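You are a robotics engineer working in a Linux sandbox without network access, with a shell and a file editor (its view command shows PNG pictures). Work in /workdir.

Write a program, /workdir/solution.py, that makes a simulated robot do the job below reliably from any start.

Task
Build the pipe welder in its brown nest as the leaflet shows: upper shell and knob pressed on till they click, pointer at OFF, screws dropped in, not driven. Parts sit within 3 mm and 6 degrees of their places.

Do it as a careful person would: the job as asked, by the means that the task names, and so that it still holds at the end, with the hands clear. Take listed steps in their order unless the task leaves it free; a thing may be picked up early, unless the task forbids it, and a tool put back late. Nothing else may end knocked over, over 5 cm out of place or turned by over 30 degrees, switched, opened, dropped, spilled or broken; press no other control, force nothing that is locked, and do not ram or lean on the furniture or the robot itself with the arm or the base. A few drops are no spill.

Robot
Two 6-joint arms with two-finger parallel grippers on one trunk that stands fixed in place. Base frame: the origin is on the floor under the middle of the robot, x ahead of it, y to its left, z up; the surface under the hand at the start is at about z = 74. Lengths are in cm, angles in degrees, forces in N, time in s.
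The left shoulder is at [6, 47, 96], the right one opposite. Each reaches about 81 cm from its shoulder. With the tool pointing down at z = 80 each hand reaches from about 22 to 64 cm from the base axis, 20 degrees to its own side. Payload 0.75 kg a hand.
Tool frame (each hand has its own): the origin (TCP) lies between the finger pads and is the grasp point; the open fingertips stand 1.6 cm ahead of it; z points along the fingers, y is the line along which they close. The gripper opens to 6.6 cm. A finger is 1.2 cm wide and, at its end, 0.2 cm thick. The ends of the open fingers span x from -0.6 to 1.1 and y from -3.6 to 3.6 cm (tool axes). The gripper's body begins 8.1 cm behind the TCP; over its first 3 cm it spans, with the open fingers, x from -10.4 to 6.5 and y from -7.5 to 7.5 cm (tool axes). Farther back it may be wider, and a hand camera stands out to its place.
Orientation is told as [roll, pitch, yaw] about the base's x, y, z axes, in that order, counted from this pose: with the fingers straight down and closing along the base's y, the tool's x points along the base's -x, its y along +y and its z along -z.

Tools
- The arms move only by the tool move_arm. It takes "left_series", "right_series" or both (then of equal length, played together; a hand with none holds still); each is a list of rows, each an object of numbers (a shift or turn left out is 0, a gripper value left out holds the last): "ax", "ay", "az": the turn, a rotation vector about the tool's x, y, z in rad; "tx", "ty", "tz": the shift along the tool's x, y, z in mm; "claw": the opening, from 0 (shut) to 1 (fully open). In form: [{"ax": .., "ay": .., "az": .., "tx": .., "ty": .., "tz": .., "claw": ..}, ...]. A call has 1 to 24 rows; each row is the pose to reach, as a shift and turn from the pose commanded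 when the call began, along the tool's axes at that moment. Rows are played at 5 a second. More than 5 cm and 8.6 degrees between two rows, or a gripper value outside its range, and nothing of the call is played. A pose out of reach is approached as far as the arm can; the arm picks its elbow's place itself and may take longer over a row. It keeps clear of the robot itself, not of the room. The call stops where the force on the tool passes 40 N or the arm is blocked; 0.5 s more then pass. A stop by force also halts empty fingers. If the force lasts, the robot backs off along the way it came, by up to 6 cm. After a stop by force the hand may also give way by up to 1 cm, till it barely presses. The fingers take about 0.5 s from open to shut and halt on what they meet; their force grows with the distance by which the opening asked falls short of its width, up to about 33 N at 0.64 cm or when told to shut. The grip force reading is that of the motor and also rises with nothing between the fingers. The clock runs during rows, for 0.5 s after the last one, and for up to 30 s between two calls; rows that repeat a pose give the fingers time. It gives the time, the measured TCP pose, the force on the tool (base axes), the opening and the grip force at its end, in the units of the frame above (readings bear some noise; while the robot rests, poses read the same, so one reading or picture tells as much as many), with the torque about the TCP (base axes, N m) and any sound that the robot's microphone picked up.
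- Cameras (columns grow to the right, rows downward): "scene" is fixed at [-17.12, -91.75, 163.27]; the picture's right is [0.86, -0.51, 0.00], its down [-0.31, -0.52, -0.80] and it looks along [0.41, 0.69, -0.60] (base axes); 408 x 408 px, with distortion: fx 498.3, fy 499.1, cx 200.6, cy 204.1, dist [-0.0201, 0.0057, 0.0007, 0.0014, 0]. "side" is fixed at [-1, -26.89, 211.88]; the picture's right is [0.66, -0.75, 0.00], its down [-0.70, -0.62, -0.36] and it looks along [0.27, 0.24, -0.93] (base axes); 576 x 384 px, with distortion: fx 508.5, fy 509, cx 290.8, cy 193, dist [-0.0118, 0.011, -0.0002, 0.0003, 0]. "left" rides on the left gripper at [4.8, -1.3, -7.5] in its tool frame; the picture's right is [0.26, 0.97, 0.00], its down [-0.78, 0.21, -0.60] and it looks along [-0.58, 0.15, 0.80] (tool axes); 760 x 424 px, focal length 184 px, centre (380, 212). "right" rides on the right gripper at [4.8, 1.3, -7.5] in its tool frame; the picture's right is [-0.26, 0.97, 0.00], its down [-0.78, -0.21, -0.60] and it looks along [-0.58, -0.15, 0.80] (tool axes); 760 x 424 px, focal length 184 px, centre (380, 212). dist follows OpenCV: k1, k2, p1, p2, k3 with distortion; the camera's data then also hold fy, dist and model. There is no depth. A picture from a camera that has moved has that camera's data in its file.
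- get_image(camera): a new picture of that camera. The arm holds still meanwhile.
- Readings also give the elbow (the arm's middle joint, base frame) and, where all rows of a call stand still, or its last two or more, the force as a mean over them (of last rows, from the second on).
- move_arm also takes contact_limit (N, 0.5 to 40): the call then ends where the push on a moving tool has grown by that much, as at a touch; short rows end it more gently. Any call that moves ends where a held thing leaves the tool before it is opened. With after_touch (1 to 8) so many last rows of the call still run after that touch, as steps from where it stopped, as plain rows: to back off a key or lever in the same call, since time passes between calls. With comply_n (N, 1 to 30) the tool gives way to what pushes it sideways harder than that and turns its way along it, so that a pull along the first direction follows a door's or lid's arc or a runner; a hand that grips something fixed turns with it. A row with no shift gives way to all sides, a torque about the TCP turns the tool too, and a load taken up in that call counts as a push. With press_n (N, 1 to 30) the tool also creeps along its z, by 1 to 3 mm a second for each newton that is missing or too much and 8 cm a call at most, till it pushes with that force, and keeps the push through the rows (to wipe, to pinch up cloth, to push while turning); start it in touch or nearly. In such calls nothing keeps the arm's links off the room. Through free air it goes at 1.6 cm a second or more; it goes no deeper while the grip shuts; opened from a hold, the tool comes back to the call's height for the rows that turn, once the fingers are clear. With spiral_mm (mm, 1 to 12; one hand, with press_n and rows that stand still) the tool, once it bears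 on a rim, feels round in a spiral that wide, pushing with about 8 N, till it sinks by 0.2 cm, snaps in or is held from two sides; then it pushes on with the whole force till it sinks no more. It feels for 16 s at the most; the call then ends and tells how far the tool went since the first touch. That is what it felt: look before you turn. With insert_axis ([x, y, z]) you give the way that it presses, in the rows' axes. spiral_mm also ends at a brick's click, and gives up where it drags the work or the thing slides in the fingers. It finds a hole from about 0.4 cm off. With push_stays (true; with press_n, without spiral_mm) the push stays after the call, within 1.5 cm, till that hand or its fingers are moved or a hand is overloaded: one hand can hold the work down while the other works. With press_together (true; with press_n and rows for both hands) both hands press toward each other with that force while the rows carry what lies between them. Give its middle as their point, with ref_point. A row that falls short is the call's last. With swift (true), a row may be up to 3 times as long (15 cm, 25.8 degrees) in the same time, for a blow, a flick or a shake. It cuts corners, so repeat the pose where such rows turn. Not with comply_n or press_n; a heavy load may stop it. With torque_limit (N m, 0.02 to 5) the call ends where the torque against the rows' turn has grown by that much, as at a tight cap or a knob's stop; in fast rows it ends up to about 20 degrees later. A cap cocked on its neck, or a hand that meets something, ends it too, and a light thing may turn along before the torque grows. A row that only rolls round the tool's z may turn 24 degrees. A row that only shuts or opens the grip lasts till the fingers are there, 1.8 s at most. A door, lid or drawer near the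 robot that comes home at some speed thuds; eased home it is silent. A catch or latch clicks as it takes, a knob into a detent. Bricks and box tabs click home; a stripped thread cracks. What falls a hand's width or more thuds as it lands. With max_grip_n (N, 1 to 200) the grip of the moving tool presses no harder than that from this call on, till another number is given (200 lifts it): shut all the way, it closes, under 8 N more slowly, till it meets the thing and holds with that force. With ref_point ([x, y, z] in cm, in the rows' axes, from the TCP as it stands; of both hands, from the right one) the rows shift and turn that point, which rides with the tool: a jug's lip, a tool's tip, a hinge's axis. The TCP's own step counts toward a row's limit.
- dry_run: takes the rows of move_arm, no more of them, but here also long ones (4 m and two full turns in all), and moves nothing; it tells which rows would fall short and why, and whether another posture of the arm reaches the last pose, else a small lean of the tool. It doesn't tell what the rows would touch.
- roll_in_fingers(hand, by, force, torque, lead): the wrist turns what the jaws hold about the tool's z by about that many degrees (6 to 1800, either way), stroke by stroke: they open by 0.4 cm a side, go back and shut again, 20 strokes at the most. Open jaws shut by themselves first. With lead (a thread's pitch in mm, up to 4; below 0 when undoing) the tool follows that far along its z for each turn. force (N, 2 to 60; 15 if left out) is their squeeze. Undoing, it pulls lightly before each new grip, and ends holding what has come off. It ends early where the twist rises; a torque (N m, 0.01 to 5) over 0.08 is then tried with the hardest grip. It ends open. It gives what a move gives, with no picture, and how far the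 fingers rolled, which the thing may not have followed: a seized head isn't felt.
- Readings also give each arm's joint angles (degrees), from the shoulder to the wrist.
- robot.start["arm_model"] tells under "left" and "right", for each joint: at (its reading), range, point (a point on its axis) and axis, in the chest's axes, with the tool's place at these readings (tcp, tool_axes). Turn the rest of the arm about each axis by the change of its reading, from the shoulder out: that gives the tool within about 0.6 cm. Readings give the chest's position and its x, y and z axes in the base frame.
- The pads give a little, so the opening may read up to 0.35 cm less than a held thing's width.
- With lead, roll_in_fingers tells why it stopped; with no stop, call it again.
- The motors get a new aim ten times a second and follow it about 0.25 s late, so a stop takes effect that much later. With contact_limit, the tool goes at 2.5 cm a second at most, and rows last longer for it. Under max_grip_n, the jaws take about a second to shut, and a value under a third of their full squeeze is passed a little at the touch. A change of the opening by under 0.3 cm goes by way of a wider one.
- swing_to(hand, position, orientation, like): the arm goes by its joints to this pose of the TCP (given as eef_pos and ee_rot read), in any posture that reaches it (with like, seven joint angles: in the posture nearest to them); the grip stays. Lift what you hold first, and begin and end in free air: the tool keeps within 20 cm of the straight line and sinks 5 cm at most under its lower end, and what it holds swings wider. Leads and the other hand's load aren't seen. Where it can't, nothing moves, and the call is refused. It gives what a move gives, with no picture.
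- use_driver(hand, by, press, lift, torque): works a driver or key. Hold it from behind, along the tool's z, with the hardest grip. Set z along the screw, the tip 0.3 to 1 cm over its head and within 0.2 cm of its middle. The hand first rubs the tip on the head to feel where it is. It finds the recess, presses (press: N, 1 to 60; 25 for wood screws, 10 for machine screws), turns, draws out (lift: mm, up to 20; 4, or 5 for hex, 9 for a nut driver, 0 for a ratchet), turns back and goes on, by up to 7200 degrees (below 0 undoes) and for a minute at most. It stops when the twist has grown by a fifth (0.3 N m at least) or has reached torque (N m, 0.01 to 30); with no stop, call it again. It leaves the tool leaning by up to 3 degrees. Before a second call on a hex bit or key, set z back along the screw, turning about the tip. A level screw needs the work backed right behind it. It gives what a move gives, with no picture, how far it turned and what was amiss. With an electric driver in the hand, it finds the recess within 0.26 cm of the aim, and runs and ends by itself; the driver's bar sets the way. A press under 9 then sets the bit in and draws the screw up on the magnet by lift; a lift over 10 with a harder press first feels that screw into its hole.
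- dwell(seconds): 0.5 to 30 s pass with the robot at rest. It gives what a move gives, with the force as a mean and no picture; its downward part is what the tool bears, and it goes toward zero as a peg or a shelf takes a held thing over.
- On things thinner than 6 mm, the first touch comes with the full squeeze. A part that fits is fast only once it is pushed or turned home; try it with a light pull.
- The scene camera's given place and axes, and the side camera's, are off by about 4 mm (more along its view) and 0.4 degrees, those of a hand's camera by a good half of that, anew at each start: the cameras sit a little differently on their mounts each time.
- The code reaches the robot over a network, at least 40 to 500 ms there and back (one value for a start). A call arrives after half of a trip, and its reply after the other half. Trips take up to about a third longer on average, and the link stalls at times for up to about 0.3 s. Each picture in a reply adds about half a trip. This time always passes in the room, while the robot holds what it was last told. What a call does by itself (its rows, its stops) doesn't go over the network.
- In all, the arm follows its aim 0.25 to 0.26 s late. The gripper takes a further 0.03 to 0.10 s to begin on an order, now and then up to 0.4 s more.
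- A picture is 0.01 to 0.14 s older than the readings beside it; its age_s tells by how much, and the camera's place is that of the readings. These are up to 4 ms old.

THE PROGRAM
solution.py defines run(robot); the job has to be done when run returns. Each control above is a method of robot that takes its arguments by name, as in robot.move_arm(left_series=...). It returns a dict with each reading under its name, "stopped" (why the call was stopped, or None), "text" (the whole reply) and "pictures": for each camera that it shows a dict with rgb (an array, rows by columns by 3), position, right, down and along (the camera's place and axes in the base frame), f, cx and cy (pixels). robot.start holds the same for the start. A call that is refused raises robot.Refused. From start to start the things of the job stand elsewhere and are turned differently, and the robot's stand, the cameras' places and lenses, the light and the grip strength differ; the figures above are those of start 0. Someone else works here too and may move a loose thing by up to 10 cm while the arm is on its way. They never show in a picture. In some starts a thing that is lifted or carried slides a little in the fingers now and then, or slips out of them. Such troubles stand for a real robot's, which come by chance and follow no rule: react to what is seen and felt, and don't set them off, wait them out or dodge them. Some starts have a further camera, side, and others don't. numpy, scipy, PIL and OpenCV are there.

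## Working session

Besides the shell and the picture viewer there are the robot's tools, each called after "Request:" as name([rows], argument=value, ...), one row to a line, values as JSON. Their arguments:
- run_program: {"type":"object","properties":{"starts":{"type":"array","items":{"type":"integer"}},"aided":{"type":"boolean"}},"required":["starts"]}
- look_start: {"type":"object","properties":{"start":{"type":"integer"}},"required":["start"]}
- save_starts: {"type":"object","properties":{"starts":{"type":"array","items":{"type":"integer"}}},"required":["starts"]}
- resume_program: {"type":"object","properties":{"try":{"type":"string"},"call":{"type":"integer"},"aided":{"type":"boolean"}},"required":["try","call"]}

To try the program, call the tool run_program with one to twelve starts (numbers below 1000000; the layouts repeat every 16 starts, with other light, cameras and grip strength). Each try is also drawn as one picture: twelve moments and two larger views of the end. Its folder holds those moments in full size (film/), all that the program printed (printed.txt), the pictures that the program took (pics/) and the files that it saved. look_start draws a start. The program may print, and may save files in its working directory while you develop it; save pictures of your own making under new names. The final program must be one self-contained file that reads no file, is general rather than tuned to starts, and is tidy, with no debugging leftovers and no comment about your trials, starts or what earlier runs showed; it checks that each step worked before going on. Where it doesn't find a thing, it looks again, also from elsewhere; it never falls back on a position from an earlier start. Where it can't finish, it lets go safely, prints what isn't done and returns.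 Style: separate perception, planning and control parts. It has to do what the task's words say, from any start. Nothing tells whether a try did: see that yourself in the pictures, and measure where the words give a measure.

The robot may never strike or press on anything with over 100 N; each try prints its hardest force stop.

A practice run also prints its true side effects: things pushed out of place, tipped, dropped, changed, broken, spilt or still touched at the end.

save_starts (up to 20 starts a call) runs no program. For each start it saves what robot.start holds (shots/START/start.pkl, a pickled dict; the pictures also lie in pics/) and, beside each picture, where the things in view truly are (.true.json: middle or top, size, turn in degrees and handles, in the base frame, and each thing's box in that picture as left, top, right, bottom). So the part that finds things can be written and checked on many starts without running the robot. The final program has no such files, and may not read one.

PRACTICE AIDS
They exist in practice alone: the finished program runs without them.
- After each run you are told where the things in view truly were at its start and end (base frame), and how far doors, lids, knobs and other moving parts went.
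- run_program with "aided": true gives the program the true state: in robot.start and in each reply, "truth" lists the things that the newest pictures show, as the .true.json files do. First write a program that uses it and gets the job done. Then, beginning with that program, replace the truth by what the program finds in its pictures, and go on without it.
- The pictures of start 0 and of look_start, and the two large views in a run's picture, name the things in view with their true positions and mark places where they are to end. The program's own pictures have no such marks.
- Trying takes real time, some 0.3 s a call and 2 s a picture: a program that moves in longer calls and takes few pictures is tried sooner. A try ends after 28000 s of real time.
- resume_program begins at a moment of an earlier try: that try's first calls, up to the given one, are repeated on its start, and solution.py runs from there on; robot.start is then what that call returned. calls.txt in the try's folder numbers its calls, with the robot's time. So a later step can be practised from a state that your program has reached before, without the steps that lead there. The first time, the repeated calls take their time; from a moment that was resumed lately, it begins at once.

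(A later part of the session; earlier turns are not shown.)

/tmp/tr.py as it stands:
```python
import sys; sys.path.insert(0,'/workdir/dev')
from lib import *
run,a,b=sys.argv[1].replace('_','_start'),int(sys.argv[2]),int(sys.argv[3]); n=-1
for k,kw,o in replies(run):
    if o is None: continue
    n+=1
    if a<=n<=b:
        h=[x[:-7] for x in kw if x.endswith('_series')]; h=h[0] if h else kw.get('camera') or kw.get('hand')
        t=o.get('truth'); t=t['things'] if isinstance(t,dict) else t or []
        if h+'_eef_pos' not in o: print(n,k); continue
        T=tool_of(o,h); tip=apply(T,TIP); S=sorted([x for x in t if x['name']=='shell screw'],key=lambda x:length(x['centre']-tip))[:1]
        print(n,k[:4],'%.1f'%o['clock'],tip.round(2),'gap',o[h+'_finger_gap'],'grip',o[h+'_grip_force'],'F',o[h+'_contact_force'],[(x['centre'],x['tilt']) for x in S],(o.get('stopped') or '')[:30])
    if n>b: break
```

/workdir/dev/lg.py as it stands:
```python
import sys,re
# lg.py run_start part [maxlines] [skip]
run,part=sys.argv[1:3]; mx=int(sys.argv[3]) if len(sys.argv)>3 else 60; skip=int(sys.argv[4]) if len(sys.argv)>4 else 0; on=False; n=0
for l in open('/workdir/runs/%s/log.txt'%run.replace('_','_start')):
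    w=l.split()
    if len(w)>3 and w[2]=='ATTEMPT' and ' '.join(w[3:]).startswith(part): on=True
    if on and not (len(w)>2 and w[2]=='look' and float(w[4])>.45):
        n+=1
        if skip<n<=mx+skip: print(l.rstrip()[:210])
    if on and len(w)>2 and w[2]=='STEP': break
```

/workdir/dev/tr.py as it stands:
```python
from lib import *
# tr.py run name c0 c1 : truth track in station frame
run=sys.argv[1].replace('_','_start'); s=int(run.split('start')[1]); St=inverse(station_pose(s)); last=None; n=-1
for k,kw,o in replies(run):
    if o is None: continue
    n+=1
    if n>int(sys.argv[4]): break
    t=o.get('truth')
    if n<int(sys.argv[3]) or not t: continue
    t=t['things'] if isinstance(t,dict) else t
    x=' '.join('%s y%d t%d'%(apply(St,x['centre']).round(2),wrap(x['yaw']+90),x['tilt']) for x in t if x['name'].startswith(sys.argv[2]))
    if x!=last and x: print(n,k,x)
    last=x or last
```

```bash
cd /workdir; python dev/lg.py 032_61 "screw 2" 24 | cut -c1-200; python /tmp/tr.py 032_61 827 850 | cut -c1-200; python /tmp/tr.py 032_61 788 806 | cut -c1-200
```

```text
1460 c827 ATTEMPT screw 2 0
1460 c827 PLAN screw 2 left 0.55 16 0 True 9.00
1463 c829 measure screw 2 0.41 40 [0.0 0.0 -0.0|0.0 -0.0 -0.0] #164
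1474 c838 near screw 2 1.60 [-0.02 -0.08 -0.08] -0.70
1475 c839 grip screw 2 0.50 16.00 0.40
1479 c843 jammed [0.05 0.03 -1.01] [1.80 -1.90 -9.10]
1482 c845 jammed [0.10 0.03 -0.68] [3.40 -2.60 -9.20]
1484 c846 STOPPED stopped in row 6 (left hand): the held thing left the tool; the commanded pose is now the measured one
1484 c846 MISHAP stopped in row 6 (left hand): the held thing left the tool; the commanded pose is now the measured one
1484 c846 ATTEMPT screw 2 1
1495 c853 share [0.55 0.35] 0.05 0.06 0.00 74.40
1495 c853 share [1.00 1.00] 0.21 0.19 25.00 75.55
1495 c853 share [0.74 1.00] 0.11 0.08 25.00 76.20
1495 c853 share [0.10 1.00] 0.06 0.04 0.00 74.85
1495 c853 share [0.10 1.00] 0.04 0.03 0.00 75.30
1495 c853 standing screw 2 sc 0.2 q -0.01 sup 0.21 [-1.3 -1.2 11.4|-24.7 -1.3 0.3] True #165
1495 c853 PLAN screw 2 left 0.55 16 0 True 19.55
1503 c856 measure screw 2 0.08 48 [0.1 0.0 -0.0|0.0 0.0 0.0] #166
1503 c856 shows screw 2 -0.50 of 0.6
1503 c856 MISHAP the screw 2 isn't where it was
1503 c856 ATTEMPT screw 2 2
1518 c863 share [0.16 0.55] 0.04 0.05 0.00 74.40
1518 c863 share [1.00 1.00] 0.25 0.22 25.00 75.55
1518 c863 share [1.00 0.77] 0.13 0.10 25.00 76.20
827 get_image
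828 move 1463.2 [52.93 10.72 77.85] gap 2.48 grip 0.0 F [0.9, -0.7, 1.9] [([52.7, 10.5, 75.7], 0)] 
829 get_image
830 move 1465.3 [52.9  10.34 77.  ] gap 1.58 grip 0.2 F [-0.2, 0.3, 1.0] [([52.7, 10.5, 75.7], 0)] 
831 move 1467.2 [52.55 10.68 76.38] gap 1.58 grip 0.2 F [-1.8, 2.4, 2.6] [([52.7, 10.5, 75.7], 0)] 
832 move 1469.0 [52.51 10.47 76.65] gap 1.58 grip 0.0 F [-2.6, 1.4, 1.3] [([52.7, 10.5, 75.7], 0)] 
833 move 1469.8 [52.53 10.45 76.48] gap 1.58 grip 0.0 F [-3.1, 1.9, 2.0] [([52.7, 10.5, 75.7], 0)] 
834 move 1470.7 [52.55 10.62 76.3 ] gap 1.58 grip 0.0 F [-3.2, 2.4, 1.1] [([52.7, 10.5, 75.7], 0)] 
835 move 1471.5 [52.72 10.43 76.35] gap 1.58 grip 0.0 F [-0.8, 0.8, 1.7] [([52.7, 10.5, 75.7], 0)] 
836 move 1472.4 [52.58 10.38 76.3 ] gap 1.58 grip 0.1 F [-0.1, -0.4, 1.0] [([52.7, 10.5, 75.7], 0)] 
837 move 1473.2 [52.64 10.55 76.27] gap 1.58 grip 0.2 F [0.6, -0.5, 0.7] [([52.7, 10.5, 75.7], 0)] 
838 move 1474.1 [52.57 10.59 76.26] gap 1.58 grip 0.1 F [1.0, -0.2, -0.7] [([52.7, 10.5, 75.7], 0)] 
839 move 1475.7 [52.6  10.57 76.28] gap 0.5 grip 16.0 F [1.4, -0.7, 0.4] [([52.5, 10.7, 75.8], 2)] 
840 move 1476.9 [52.48 10.75 76.31] gap 0.47 grip 14.7 F [1.8, -1.3, -5.7] [([52.5, 10.8, 75.8], 2)] 
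841 move 1477.8 [52.45 10.75 76.4 ] gap 0.47 grip 14.4 F [3.6, -2.8, -5.8] [([52.5, 10.8, 75.8], 1)] 
842 move 1478.6 [52.54 10.66 76.47] gap 0.47 grip 14.7 F [5.1, -2.4, -6.9] [([52.5, 10.8, 75.8], 0)] 
843 move 1479.5 [52.65 10.6  76.56] gap 0.47 grip 14.6 F [1.8, -1.9, -9.1] [([52.5, 10.8, 75.9], 1)] 
844 move 1481.5 [52.7  10.52 76.75] gap 0.47 grip 13.8 F [1.9, -1.9, -6.6] [([52.5, 10.8, 75.9], 1)] 
845 move 1482.3 [52.7  10.6  76.89] gap 0.47 grip 13.9 F [3.4, -2.6, -9.2] [([52.5, 10.8, 75.9], 1)] 
846 move 1484.0 [52.8  10.44 77.93] gap 0.25 grip 0.0 F [3.3, -1.4, 0.4] [([52.5, 11.1, 76.0], 0)] stopped in row 6 (left hand): 
847 move 1484.9 [52.66 10.56 77.87] gap 0.71 grip 0.1 F [-0.9, 1.3, 1.0] [([52.5, 11.1, 76.0], 0)] 
848 move 1486.9 [53.08 10.3  82.14] gap 0.71 grip 0.3 F [0.7, -0.6, -3.5] [([52.5, 11.1, 76.0], 0)] 
849 swin 1487.8 [53.09 10.29 82.18] gap 0.71 grip 0.1 F [0.4, -0.9, -0.9] [([52.5, 11.1, 76.0], 0)] 
850 move 1491.0 [50.18 10.34 80.61] gap 6.6 grip 0.0 F [-0.7, 0.7, 1.4] [([52.5, 11.1, 76.0], 0)] 
788 get_image
789 move 1414.1 [ 28.1  -45.22  98.56] gap 3.29 grip 0.1 F [3.3, 0.3, 1.1] [([52.7, 0.0, 75.7], 0)] 
790 move 1418.4 [52.81 13.98 77.94] gap 2.51 grip 0.0 F [1.0, -0.1, 2.2] [([52.7, 14.0, 75.7], 0)] 
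791 get_image
792 move 1420.5 [52.9  13.99 76.9 ] gap 1.61 grip 0.1 F [-3.2, 2.5, 1.0] [([52.7, 14.0, 75.7], 0)] 
793 move 1422.3 [52.76 13.83 76.85] gap 1.61 grip 0.0 F [-0.2, 0.2, 1.7] [([52.7, 14.0, 75.7], 0)] 
794 move 1424.2 [52.63 14.01 76.61] gap 1.61 grip 0.1 F [-1.5, 0.2, 3.1] [([52.7, 14.0, 75.7], 0)] 
795 move 1425.0 [52.59 13.98 76.37] gap 1.61 grip 0.1 F [-3.7, 2.9, 2.3] [([52.7, 14.0, 75.7], 0)] 
796 move 1425.9 [52.48 14.01 76.04] gap 1.61 grip 0.0 F [-4.6, 4.2, 1.9] [([52.7, 14.0, 75.7], 0)] 
797 move 1426.7 [52.44 14.07 76.03] gap 1.61 grip 0.0 F [-2.6, 1.3, -1.4] [([52.7, 14.0, 75.7], 0)] 
798 move 1428.3 [52.51 14.09 76.04] gap 0.5 grip 14.1 F [0.2, -1.3, 0.5] [([52.7, 14.0, 75.8], 2)] 
799 move 1429.5 [52.51 14.15 76.32] gap 0.5 grip 14.3 F [3.6, -2.9, -4.5] [([52.7, 14.0, 76.1], 2)] 
800 move 1430.4 [52.44 14.18 76.52] gap 0.5 grip 14.7 F [1.7, -1.0, -4.6] [([52.7, 14.1, 76.3], 2)] 
801 move 1431.4 [52.42 14.16 76.91] gap 0.5 grip 14.6 F [0.4, -0.5, -3.4] [([52.7, 14.0, 76.6], 2)] 
802 move 1432.2 [52.45 14.14 77.15] gap 0.5 grip 14.3 F [-0.8, -0.8, -4.4] [([52.7, 14.0, 76.9], 2)] 
803 move 1433.1 [52.52 14.06 77.6 ] gap 0.5 grip 14.7 F [1.1, -0.6, -3.7] [([52.8, 13.9, 77.3], 2)] 
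804 move 1434.9 [52.59 14.03 79.65] gap 0.5 grip 14.5 F [0.2, -0.3, -3.3] [([52.8, 13.9, 79.4], 2)] 
805 move 1437.4 [40.04  4.24 83.69] gap 0.5 grip 14.9 F [6.3, -7.8, -1.4] [([40.2, 3.9, 83.4], 2)] 
806 get_image
```

```bash
cd /workdir; python dev/lg.py 032_58 "screw 3" 70 | cut -c1-200; python /tmp/tr.py 032_58 654 735 | cut -c1-200
```

```text
1116 c654 ATTEMPT screw 3 0
1116 c654 PLAN screw 3 left 0.55 32 0 True 18.24
1119 c656 measure screw 3 0.36 44 [-0.0 -0.1 0.0|0.0 0.0 -0.0] #131
1127 c662 near screw 3 1.60 [0.03 0.04 0.12] 0.10
1129 c663 grip screw 3 0.49 15.10 1.40
1133 c667 jammed [-0.09 0.15 -1.12] [4.90 -3.40 -8.90]
1135 c668 jammed [-0.03 0.08 -0.86] [12.10 -10.20 -8.50]
1140 c673 out [0.01 0.01 1.04] [6.30 -3.30 -11.10] 0.46 13.50
1141 c674 STOPPED stopped in row 2 (left hand): the held thing left the tool; the commanded pose is now the measured one
1141 c674 MISHAP stopped in row 2 (left hand): the held thing left the tool; the commanded pose is now the measured one
1141 c674 ATTEMPT screw 3 1
1153 c681 share [0.96 1.00] 0.31 0.47 0.00 74.40
1153 c681 share [0.88 1.00] 0.38 0.37 0.00 74.85
1153 c681 share [0.41 1.00] 0.18 0.15 25.00 75.56
1153 c681 share [0.13 0.95] 0.19 0.16 0.00 75.30
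1153 c681 share [0.13 1.00] 0.11 0.08 25.00 76.20
1153 c681 standing screw 3 sc 0.5 q 0.04 sup 0.31 [-0.3 -0.1 -0.0|0.0 -0.2 -0.0] True #132
1153 c681 PLAN screw 3 left 0.55 32 0 True 28.37
1157 c683 measure screw 3 0.38 41 [-0.0 0.0 -0.0|-0.0 -0.0 -0.0] #133
1167 c690 near screw 3 1.60 [-0.04 0.11 -0.14] 0.20
1169 c691 grip screw 3 0.46 14.70 -0.90
1170 c692 STOPPED stopped in row 3 (left hand): the force on the tool passed its limit at 40 N (the readings are from after the
1170 c692 MISHAP stopped in row 3 (left hand): the force on the tool passed its limit at 40 N (the readings are from after the stop); the commanded pose is now the measured one
1170 c692 ATTEMPT screw 3 2
1182 c699 share [0.78 1.00] 0.20 0.32 0.00 74.40
1182 c699 share [0.81 1.00] 0.36 0.38 0.00 74.85
1182 c699 share [0.21 0.99] 0.16 0.14 0.00 75.30
1182 c699 share [0.40 1.00] 0.18 0.15 25.00 75.56
1182 c699 share [0.02 0.91] 0.18 0.13 25.00 75.55
1182 c699 standing screw 3 sc 0.4 q 0.25 sup 0.36 [-1.2 1.2 4.1|-1.0 -0.7 -0.0] True #134
1182 c699 PLAN screw 3 left 0.55 32 0 True 38.67
1186 c701 measure screw 3 0.32 46 [-0.2 -0.2 -0.0|0.0 -0.0 -0.0] #135
1195 c708 near screw 3 1.60 [0.12 -0.04 0.06] 0.30
1197 c709 grip screw 3 0.53 14.20 0.00
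1201 c713 STOPPED stopped in row 1 (left hand): the held thing left the tool; the commanded pose is now the measured one
1201 c713 MISHAP stopped in row 1 (left hand): the held thing left the tool; the commanded pose is now the measured one
1201 c713 ATTEMPT screw 3 3
1212 c720 share [0.75 0.99] 0.23 0.36 0.00 74.40
1212 c720 share [0.82 1.00] 0.35 0.38 0.00 74.85
1212 c720 share [0.46 0.95] 0.27 0.25 0.00 75.30
1212 c720 share [0.44 1.00] 0.21 0.18 25.00 75.56
1212 c720 share [0.03 0.81] 0.20 0.14 25.00 76.21
1212 c720 standing screw 3 sc 0.4 q 0.29 sup 0.35 [-1.2 1.0 4.5|-0.5 0.4 -0.0] True #136
1212 c720 PLAN screw 3 left 0.55 32 0 True 48.71
1217 c722 measure screw 3 0.32 48 [-0.0 -0.1 -0.0|0.0 -0.0 -0.0] #137
1225 c728 near screw 3 1.60 [0.12 -0.07 -0.03] 0.60
1227 c729 grip screw 3 0.40 26.00 -0.60
1231 c733 out [-0.13 0.10 1.39] [4.00 -3.50 -3.90] 0.46 13.20
1235 c736 rod 0.43 [-0.05 0.04] 1.17 1.65 #138
1238 c738 measure upper shell 0.27 113 [0.1 -0.0 0.0|0.0 -0.0 -0.1] #139
1245 c744 TRY screw 3 no [0.81 -0.80] (0.4 0.9 1.7 F6)
1248 c746 stood (1.5 2.8 0.5 F5) 3.39
1251 c749 rod 0.43 [-0.14 0.09] 1.00 5.60 #140
1253 c751 measure upper shell 0.31 104 [-0.0 -0.1 -0.0|-0.0 0.0 -0.0] #141
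1267 c764 TRY screw 3 IN [0.98 -1.57] (1.5 0.7 -5.4 F2)
1267 c765 hole [-0.05 -0.11] 1.22 0.43 (1.5 0.7 -5.4 F2) #142
1269 c766 STOPPED stopped in row 3 (left hand): the held thing left the tool; the commanded pose is now the measured one
1269 c766 MISHAP stopped in row 3 (left hand): the held thing left the tool; the commanded pose is now the measured one
1269 c766 ATTEMPT screw 3 4
1279 c772 share [0.97 0.98] 0.39 0.63 0.01 76.90
1279 c772 share [0.35 0.76] 0.26 0.19 0.01 77.35
1279 c772 share [0.00 0.00] 0.15 0.12 25.01 78.07
1279 c772 share [0.00 0.03] 0.17 0.12 0.01 77.80
1279 c772 share [0.00 0.00] 0.18 0.13 25.01 78.72
1279 c772 standing screw 3 sc 0.6 q 0.10 sup 0.39 [0.1 0.1 -0.1|-0.1 0.1 0.0] True #143
1279 c772 TRUTH screw 3 [0.06 -0.00 -0.06] yaw 0 tilt 0
1279 c772 STEP screw 3 True cpu 114.00
654 get_image
655 move 1119.6 [58.16  2.21 77.83] gap 2.54 grip 0.0 F [0.9, -1.0, 2.1] [([57.7, 2.0, 75.7], 0)] 
656 get_image
657 move 1121.8 [58.13  1.86 76.76] gap 1.55 grip 0.0 F [-5.8, 4.9, 2.0] [([57.7, 2.0, 75.7], 0)] 
658 move 1123.7 [57.94  2.05 76.59] gap 1.55 grip 0.0 F [-1.8, 2.2, 2.0] [([57.7, 2.0, 75.7], 0)] 
659 move 1124.6 [57.84  2.14 76.15] gap 1.55 grip 0.1 F [-7.4, 6.6, 1.8] [([57.7, 2.0, 75.7], 0)] 
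660 move 1125.7 [57.98  1.91 76.15] gap 1.55 grip 0.2 F [-0.9, 0.3, 1.5] [([57.7, 2.0, 75.7], 0)] 
661 move 1126.6 [57.95  2.   75.98] gap 1.55 grip 0.0 F [2.4, -2.3, 0.4] [([57.7, 2.0, 75.7], 0)] 
662 move 1127.5 [57.86  2.03 75.85] gap 1.55 grip 0.0 F [-1.4, 2.5, 0.1] [([57.7, 2.0, 75.7], 0)] 
663 move 1129.1 [57.94  1.92 75.91] gap 0.49 grip 15.1 F [0.0, -1.1, 1.4] [([57.5, 2.1, 75.8], 0)] 
664 move 1130.4 [57.88  2.03 75.97] gap 0.49 grip 13.6 F [7.5, -6.6, -5.7] [([57.5, 2.2, 75.8], 0)] 
665 move 1131.4 [57.84  2.06 76.  ] gap 0.46 grip 14.0 F [5.8, -4.5, -6.3] [([57.5, 2.2, 75.8], 0)] 
666 move 1132.2 [57.83  2.09 76.02] gap 0.46 grip 13.6 F [5.0, -3.9, -6.8] [([57.5, 2.2, 75.8], 0)] 
667 move 1133.1 [57.85  2.09 76.1 ] gap 0.46 grip 13.6 F [4.9, -3.4, -8.9] [([57.5, 2.2, 75.8], 0)] 
668 move 1135.2 [57.91  2.   76.35] gap 0.49 grip 14.0 F [12.1, -10.2, -8.5] [([57.5, 2.2, 75.9], 0)] 
669 move 1137.3 [57.97  1.98 76.57] gap 0.46 grip 14.0 F [4.7, -2.9, -5.8] [([57.5, 2.2, 75.9], 1)] 
670 move 1138.2 [57.94  1.99 76.65] gap 0.46 grip 14.0 F [6.9, -4.5, -8.8] [([57.5, 2.2, 76.0], 1)] 
671 move 1139.1 [57.9   2.08 76.77] gap 0.46 grip 14.1 F [7.1, -4.9, -8.3] [([57.5, 2.2, 76.0], 1)] 
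672 move 1140.0 [57.9   2.06 76.88] gap 0.46 grip 13.9 F [8.7, -6.1, -8.9] [([57.5, 2.2, 76.0], 1)] 
673 move 1140.9 [57.9   2.08 77.  ] gap 0.46 grip 13.5 F [6.3, -3.3, -11.1] [([57.5, 2.3, 76.0], 2)] 
674 move 1141.9 [58.04  1.7  78.52] gap 0.2 grip 0.0 F [-4.6, 3.6, -0.1] [([57.5, 2.2, 76.0], 3)] stopped in row 2 (left hand): 
675 move 1142.8 [58.01  1.66 78.54] gap 0.59 grip 0.0 F [-7.2, 4.9, -1.1] [([57.5, 2.1, 76.1], 3)] 
676 move 1144.7 [58.52  1.15 82.63] gap 0.59 grip 0.1 F [2.7, -3.0, -3.6] [([57.5, 2.1, 76.1], 4)] 
677 swin 1145.6 [58.55  1.18 82.74] gap 0.59 grip 0.0 F [-5.1, 4.3, -1.1] [([57.5, 2.1, 76.1], 4)] 
678 move 1148.7 [54.29  3.01 79.53] gap 6.6 grip 0.0 F [1.7, -0.9, 2.0] [([57.5, 2.1, 76.1], 4)] 
679 get_image
680 move 1153.5 [56.6   5.69 79.64] gap 6.6 grip 0.0 F [1.3, -1.2, 2.0] [([57.5, 2.1, 76.1], 4)] 
681 get_image
682 move 1157.8 [57.97  1.93 77.95] gap 2.51 grip 0.0 F [1.0, -1.3, 2.4] [([57.5, 2.1, 76.1], 4)] 
683 get_image
684 move 1160.0 [58.13  1.93 76.81] gap 1.62 grip 0.0 F [-1.1, 2.0, 1.5] [([57.5, 2.1, 76.1], 4)] 
685 move 1162.1 [57.94  1.92 76.59] gap 1.62 grip 0.1 F [-1.0, 0.6, 2.0] [([57.5, 2.1, 76.1], 4)] 
686 move 1164.0 [57.65  2.07 76.28] gap 1.62 grip 0.1 F [-4.9, 4.8, 2.0] [([57.5, 2.1, 76.1], 4)] 
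687 move 1164.9 [57.87  2.07 76.16] gap 1.62 grip 0.0 F [-5.0, 5.7, 2.7] [([57.5, 2.1, 76.1], 4)] 
688 move 1165.8 [57.98  1.96 76.13] gap 1.62 grip 0.2 F [-4.3, 3.5, 2.6] [([57.5, 2.1, 76.1], 4)] 
689 move 1166.7 [57.85  2.04 75.95] gap 1.62 grip 0.1 F [-4.1, 2.9, 1.3] [([57.5, 2.1, 76.1], 4)] 
690 move 1167.5 [57.87  1.95 76.09] gap 1.62 grip 0.0 F [1.0, -1.0, 0.2] [([57.5, 2.1, 76.1], 4)] 
691 move 1169.4 [57.91  2.   76.05] gap 0.46 grip 14.7 F [1.2, -0.4, -0.9] [([57.5, 2.1, 76.2], 5)] 
692 move 1170.5 [57.94  2.01 75.97] gap 0.36 grip 10.0 F [-6.8, 5.3, -0.2] [([57.5, 2.2, 76.2], 7)] stopped in row 3 (left hand): 
693 move 1171.6 [57.91  1.97 75.97] gap 0.92 grip 0.1 F [-2.1, 1.6, -0.1] [([57.5, 2.2, 76.2], 7)] 
694 move 1173.8 [58.3   1.53 82.47] gap 0.92 grip 0.0 F [0.6, -1.8, -3.6] [([57.5, 2.2, 76.2], 7)] 
695 swin 1174.7 [58.33  1.53 82.52] gap 0.92 grip 0.0 F [-4.6, 3.8, -0.9] [([57.5, 2.2, 76.2], 7)] 
696 move 1177.8 [54.25  3.15 79.52] gap 6.6 grip 0.0 F [0.6, -1.4, 2.4] [([57.5, 2.2, 76.2], 7)] 
697 get_image
698 move 1182.6 [56.55  5.69 79.62] gap 6.6 grip 0.0 F [0.4, -1.3, 1.3] [([57.5, 2.2, 76.2], 7)] 
699 get_image
700 move 1186.9 [57.58  2.21 77.95] gap 2.51 grip 0.1 F [-4.5, 3.1, 2.0] [([57.5, 2.2, 76.2], 7)] 
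701 get_image
702 move 1189.1 [57.88  2.09 77.38] gap 1.62 grip 0.0 F [-7.4, 6.6, 1.5] [([57.5, 2.2, 76.2], 7)] 
703 move 1191.0 [57.7  2.2 76.8] gap 1.62 grip 0.0 F [-6.6, 6.1, 2.2] [([57.5, 2.2, 76.2], 7)] 
704 move 1191.8 [57.74  2.17 76.75] gap 1.62 grip 0.1 F [-6.8, 6.5, 2.6] [([57.5, 2.2, 76.2], 7)] 
705 move 1192.8 [57.82  2.12 76.66] gap 1.62 grip 0.1 F [-5.1, 4.2, 1.3] [([57.5, 2.2, 76.2], 7)] 
706 move 1193.6 [57.87  2.07 76.69] gap 1.62 grip 0.1 F [-0.7, 0.9, 2.3] [([57.5, 2.2, 76.2], 7)] 
707 move 1194.5 [57.72  2.15 76.45] gap 1.62 grip 0.1 F [-1.8, 1.9, 1.2] [([57.5, 2.2, 76.2], 7)] 
708 move 1195.4 [57.58  2.26 76.3 ] gap 1.62 grip 0.1 F [-1.2, 0.1, 0.3] [([57.5, 2.2, 76.2], 7)] 
709 move 1197.1 [57.62  2.28 76.35] gap 0.53 grip 14.2 F [10.1, -1.6, 0.0] [([57.5, 2.2, 76.2], 5)] 
710 move 1198.4 [57.44  2.41 76.5 ] gap 0.53 grip 15.7 F [-2.4, -0.5, -5.4] [([57.5, 2.1, 76.3], 4)] 
711 move 1199.3 [57.57  2.25 76.77] gap 0.53 grip 14.9 F [-1.0, -4.5, -4.3] [([57.5, 2.1, 76.3], 2)] 
712 move 1200.2 [57.62  2.19 77.29] gap 0.46 grip 12.5 F [4.4, 0.3, -1.1] [([57.5, 2.1, 76.3], 2)] 
713 move 1201.1 [57.8   2.19 78.07] gap 0.2 grip 0.1 F [-0.1, 1.2, 0.2] [([57.5, 2.1, 76.3], 3)] stopped in row 1 (left hand): 
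714 move 1202.0 [57.78  2.14 78.08] gap 0.59 grip 0.0 F [-4.6, 4.0, -0.2] [([57.5, 2.1, 76.3], 3)] 
715 move 1204.1 [58.32  1.72 82.45] gap 0.59 grip 0.0 F [0.8, -1.0, -4.5] [([57.5, 2.1, 76.3], 3)] 
716 swin 1205.0 [58.32  1.71 82.5 ] gap 0.59 grip 0.1 F [-4.7, 3.8, -1.7] [([57.5, 2.1, 76.3], 3)] 
717 move 1208.1 [54.1   3.31 79.91] gap 6.57 grip 0.0 F [0.6, -1.9, 1.3] [([57.5, 2.1, 76.3], 3)] 
718 get_image
719 move 1212.9 [56.44  5.86 79.94] gap 6.57 grip 0.1 F [-0.8, 0.3, 2.3] [([57.5, 2.1, 76.3], 3)] 
720 get_image
721 move 1217.0 [57.77  2.09 78.36] gap 2.57 grip 0.1 F [1.1, -0.6, 2.1] [([57.5, 2.1, 76.3], 3)] 
722 get_image
723 move 1219.2 [58.01  1.93 77.5 ] gap 1.55 grip 0.1 F [-3.1, 2.4, 1.6] [([57.5, 2.1, 76.3], 3)] 
724 move 1221.1 [57.67  2.18 76.66] gap 1.55 grip 0.1 F [-5.7, 3.7, 1.4] [([57.5, 2.1, 76.3], 3)] 
725 move 1223.0 [57.68  2.2  76.66] gap 1.55 grip 0.0 F [-8.3, 6.4, 1.3] [([57.5, 2.1, 76.3], 3)] 
726 move 1223.9 [57.97  2.01 76.84] gap 1.55 grip 0.0 F [-1.9, 1.5, 1.3] [([57.5, 2.1, 76.3], 3)] 
727 move 1224.8 [57.7   2.24 76.49] gap 1.55 grip 0.1 F [-8.5, 6.0, 0.7] [([57.5, 2.1, 76.3], 3)] 
728 move 1225.7 [57.62  2.24 76.45] gap 1.55 grip 0.0 F [-4.8, 4.4, 0.6] [([57.5, 2.1, 76.3], 3)] 
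729 move 1227.0 [57.72  2.16 76.53] gap 0.4 grip 26.0 F [-1.2, 0.4, -0.6] [([57.8, 1.9, 76.3], 8)] 
730 move 1228.8 [57.85  2.06 77.14] gap 0.46 grip 12.9 F [10.7, -8.4, -4.0] [([57.9, 1.8, 76.9], 9)] 
731 move 1229.6 [57.67  2.17 77.27] gap 0.46 grip 12.8 F [6.3, -4.9, -4.3] [([57.8, 1.9, 77.0], 6)] 
732 move 1230.5 [57.67  2.18 77.59] gap 0.46 grip 12.7 F [7.1, -5.3, -3.8] [([57.8, 1.9, 77.4], 6)] 
733 move 1231.4 [57.63  2.28 77.8 ] gap 0.46 grip 13.2 F [4.0, -3.5, -3.9] [([57.7, 2.0, 77.6], 6)] 
734 move 1233.3 [57.73  2.2  79.88] gap 0.46 grip 13.1 F [1.0, -1.1, -3.0] [([57.8, 1.9, 79.6], 6)] 
735 move 1235.7 [43.74 -1.12 83.85] gap 0.43 grip 12.4 F [4.2, -8.1, -2.3] [([43.7, -1.5, 83.1], 5)] 
```

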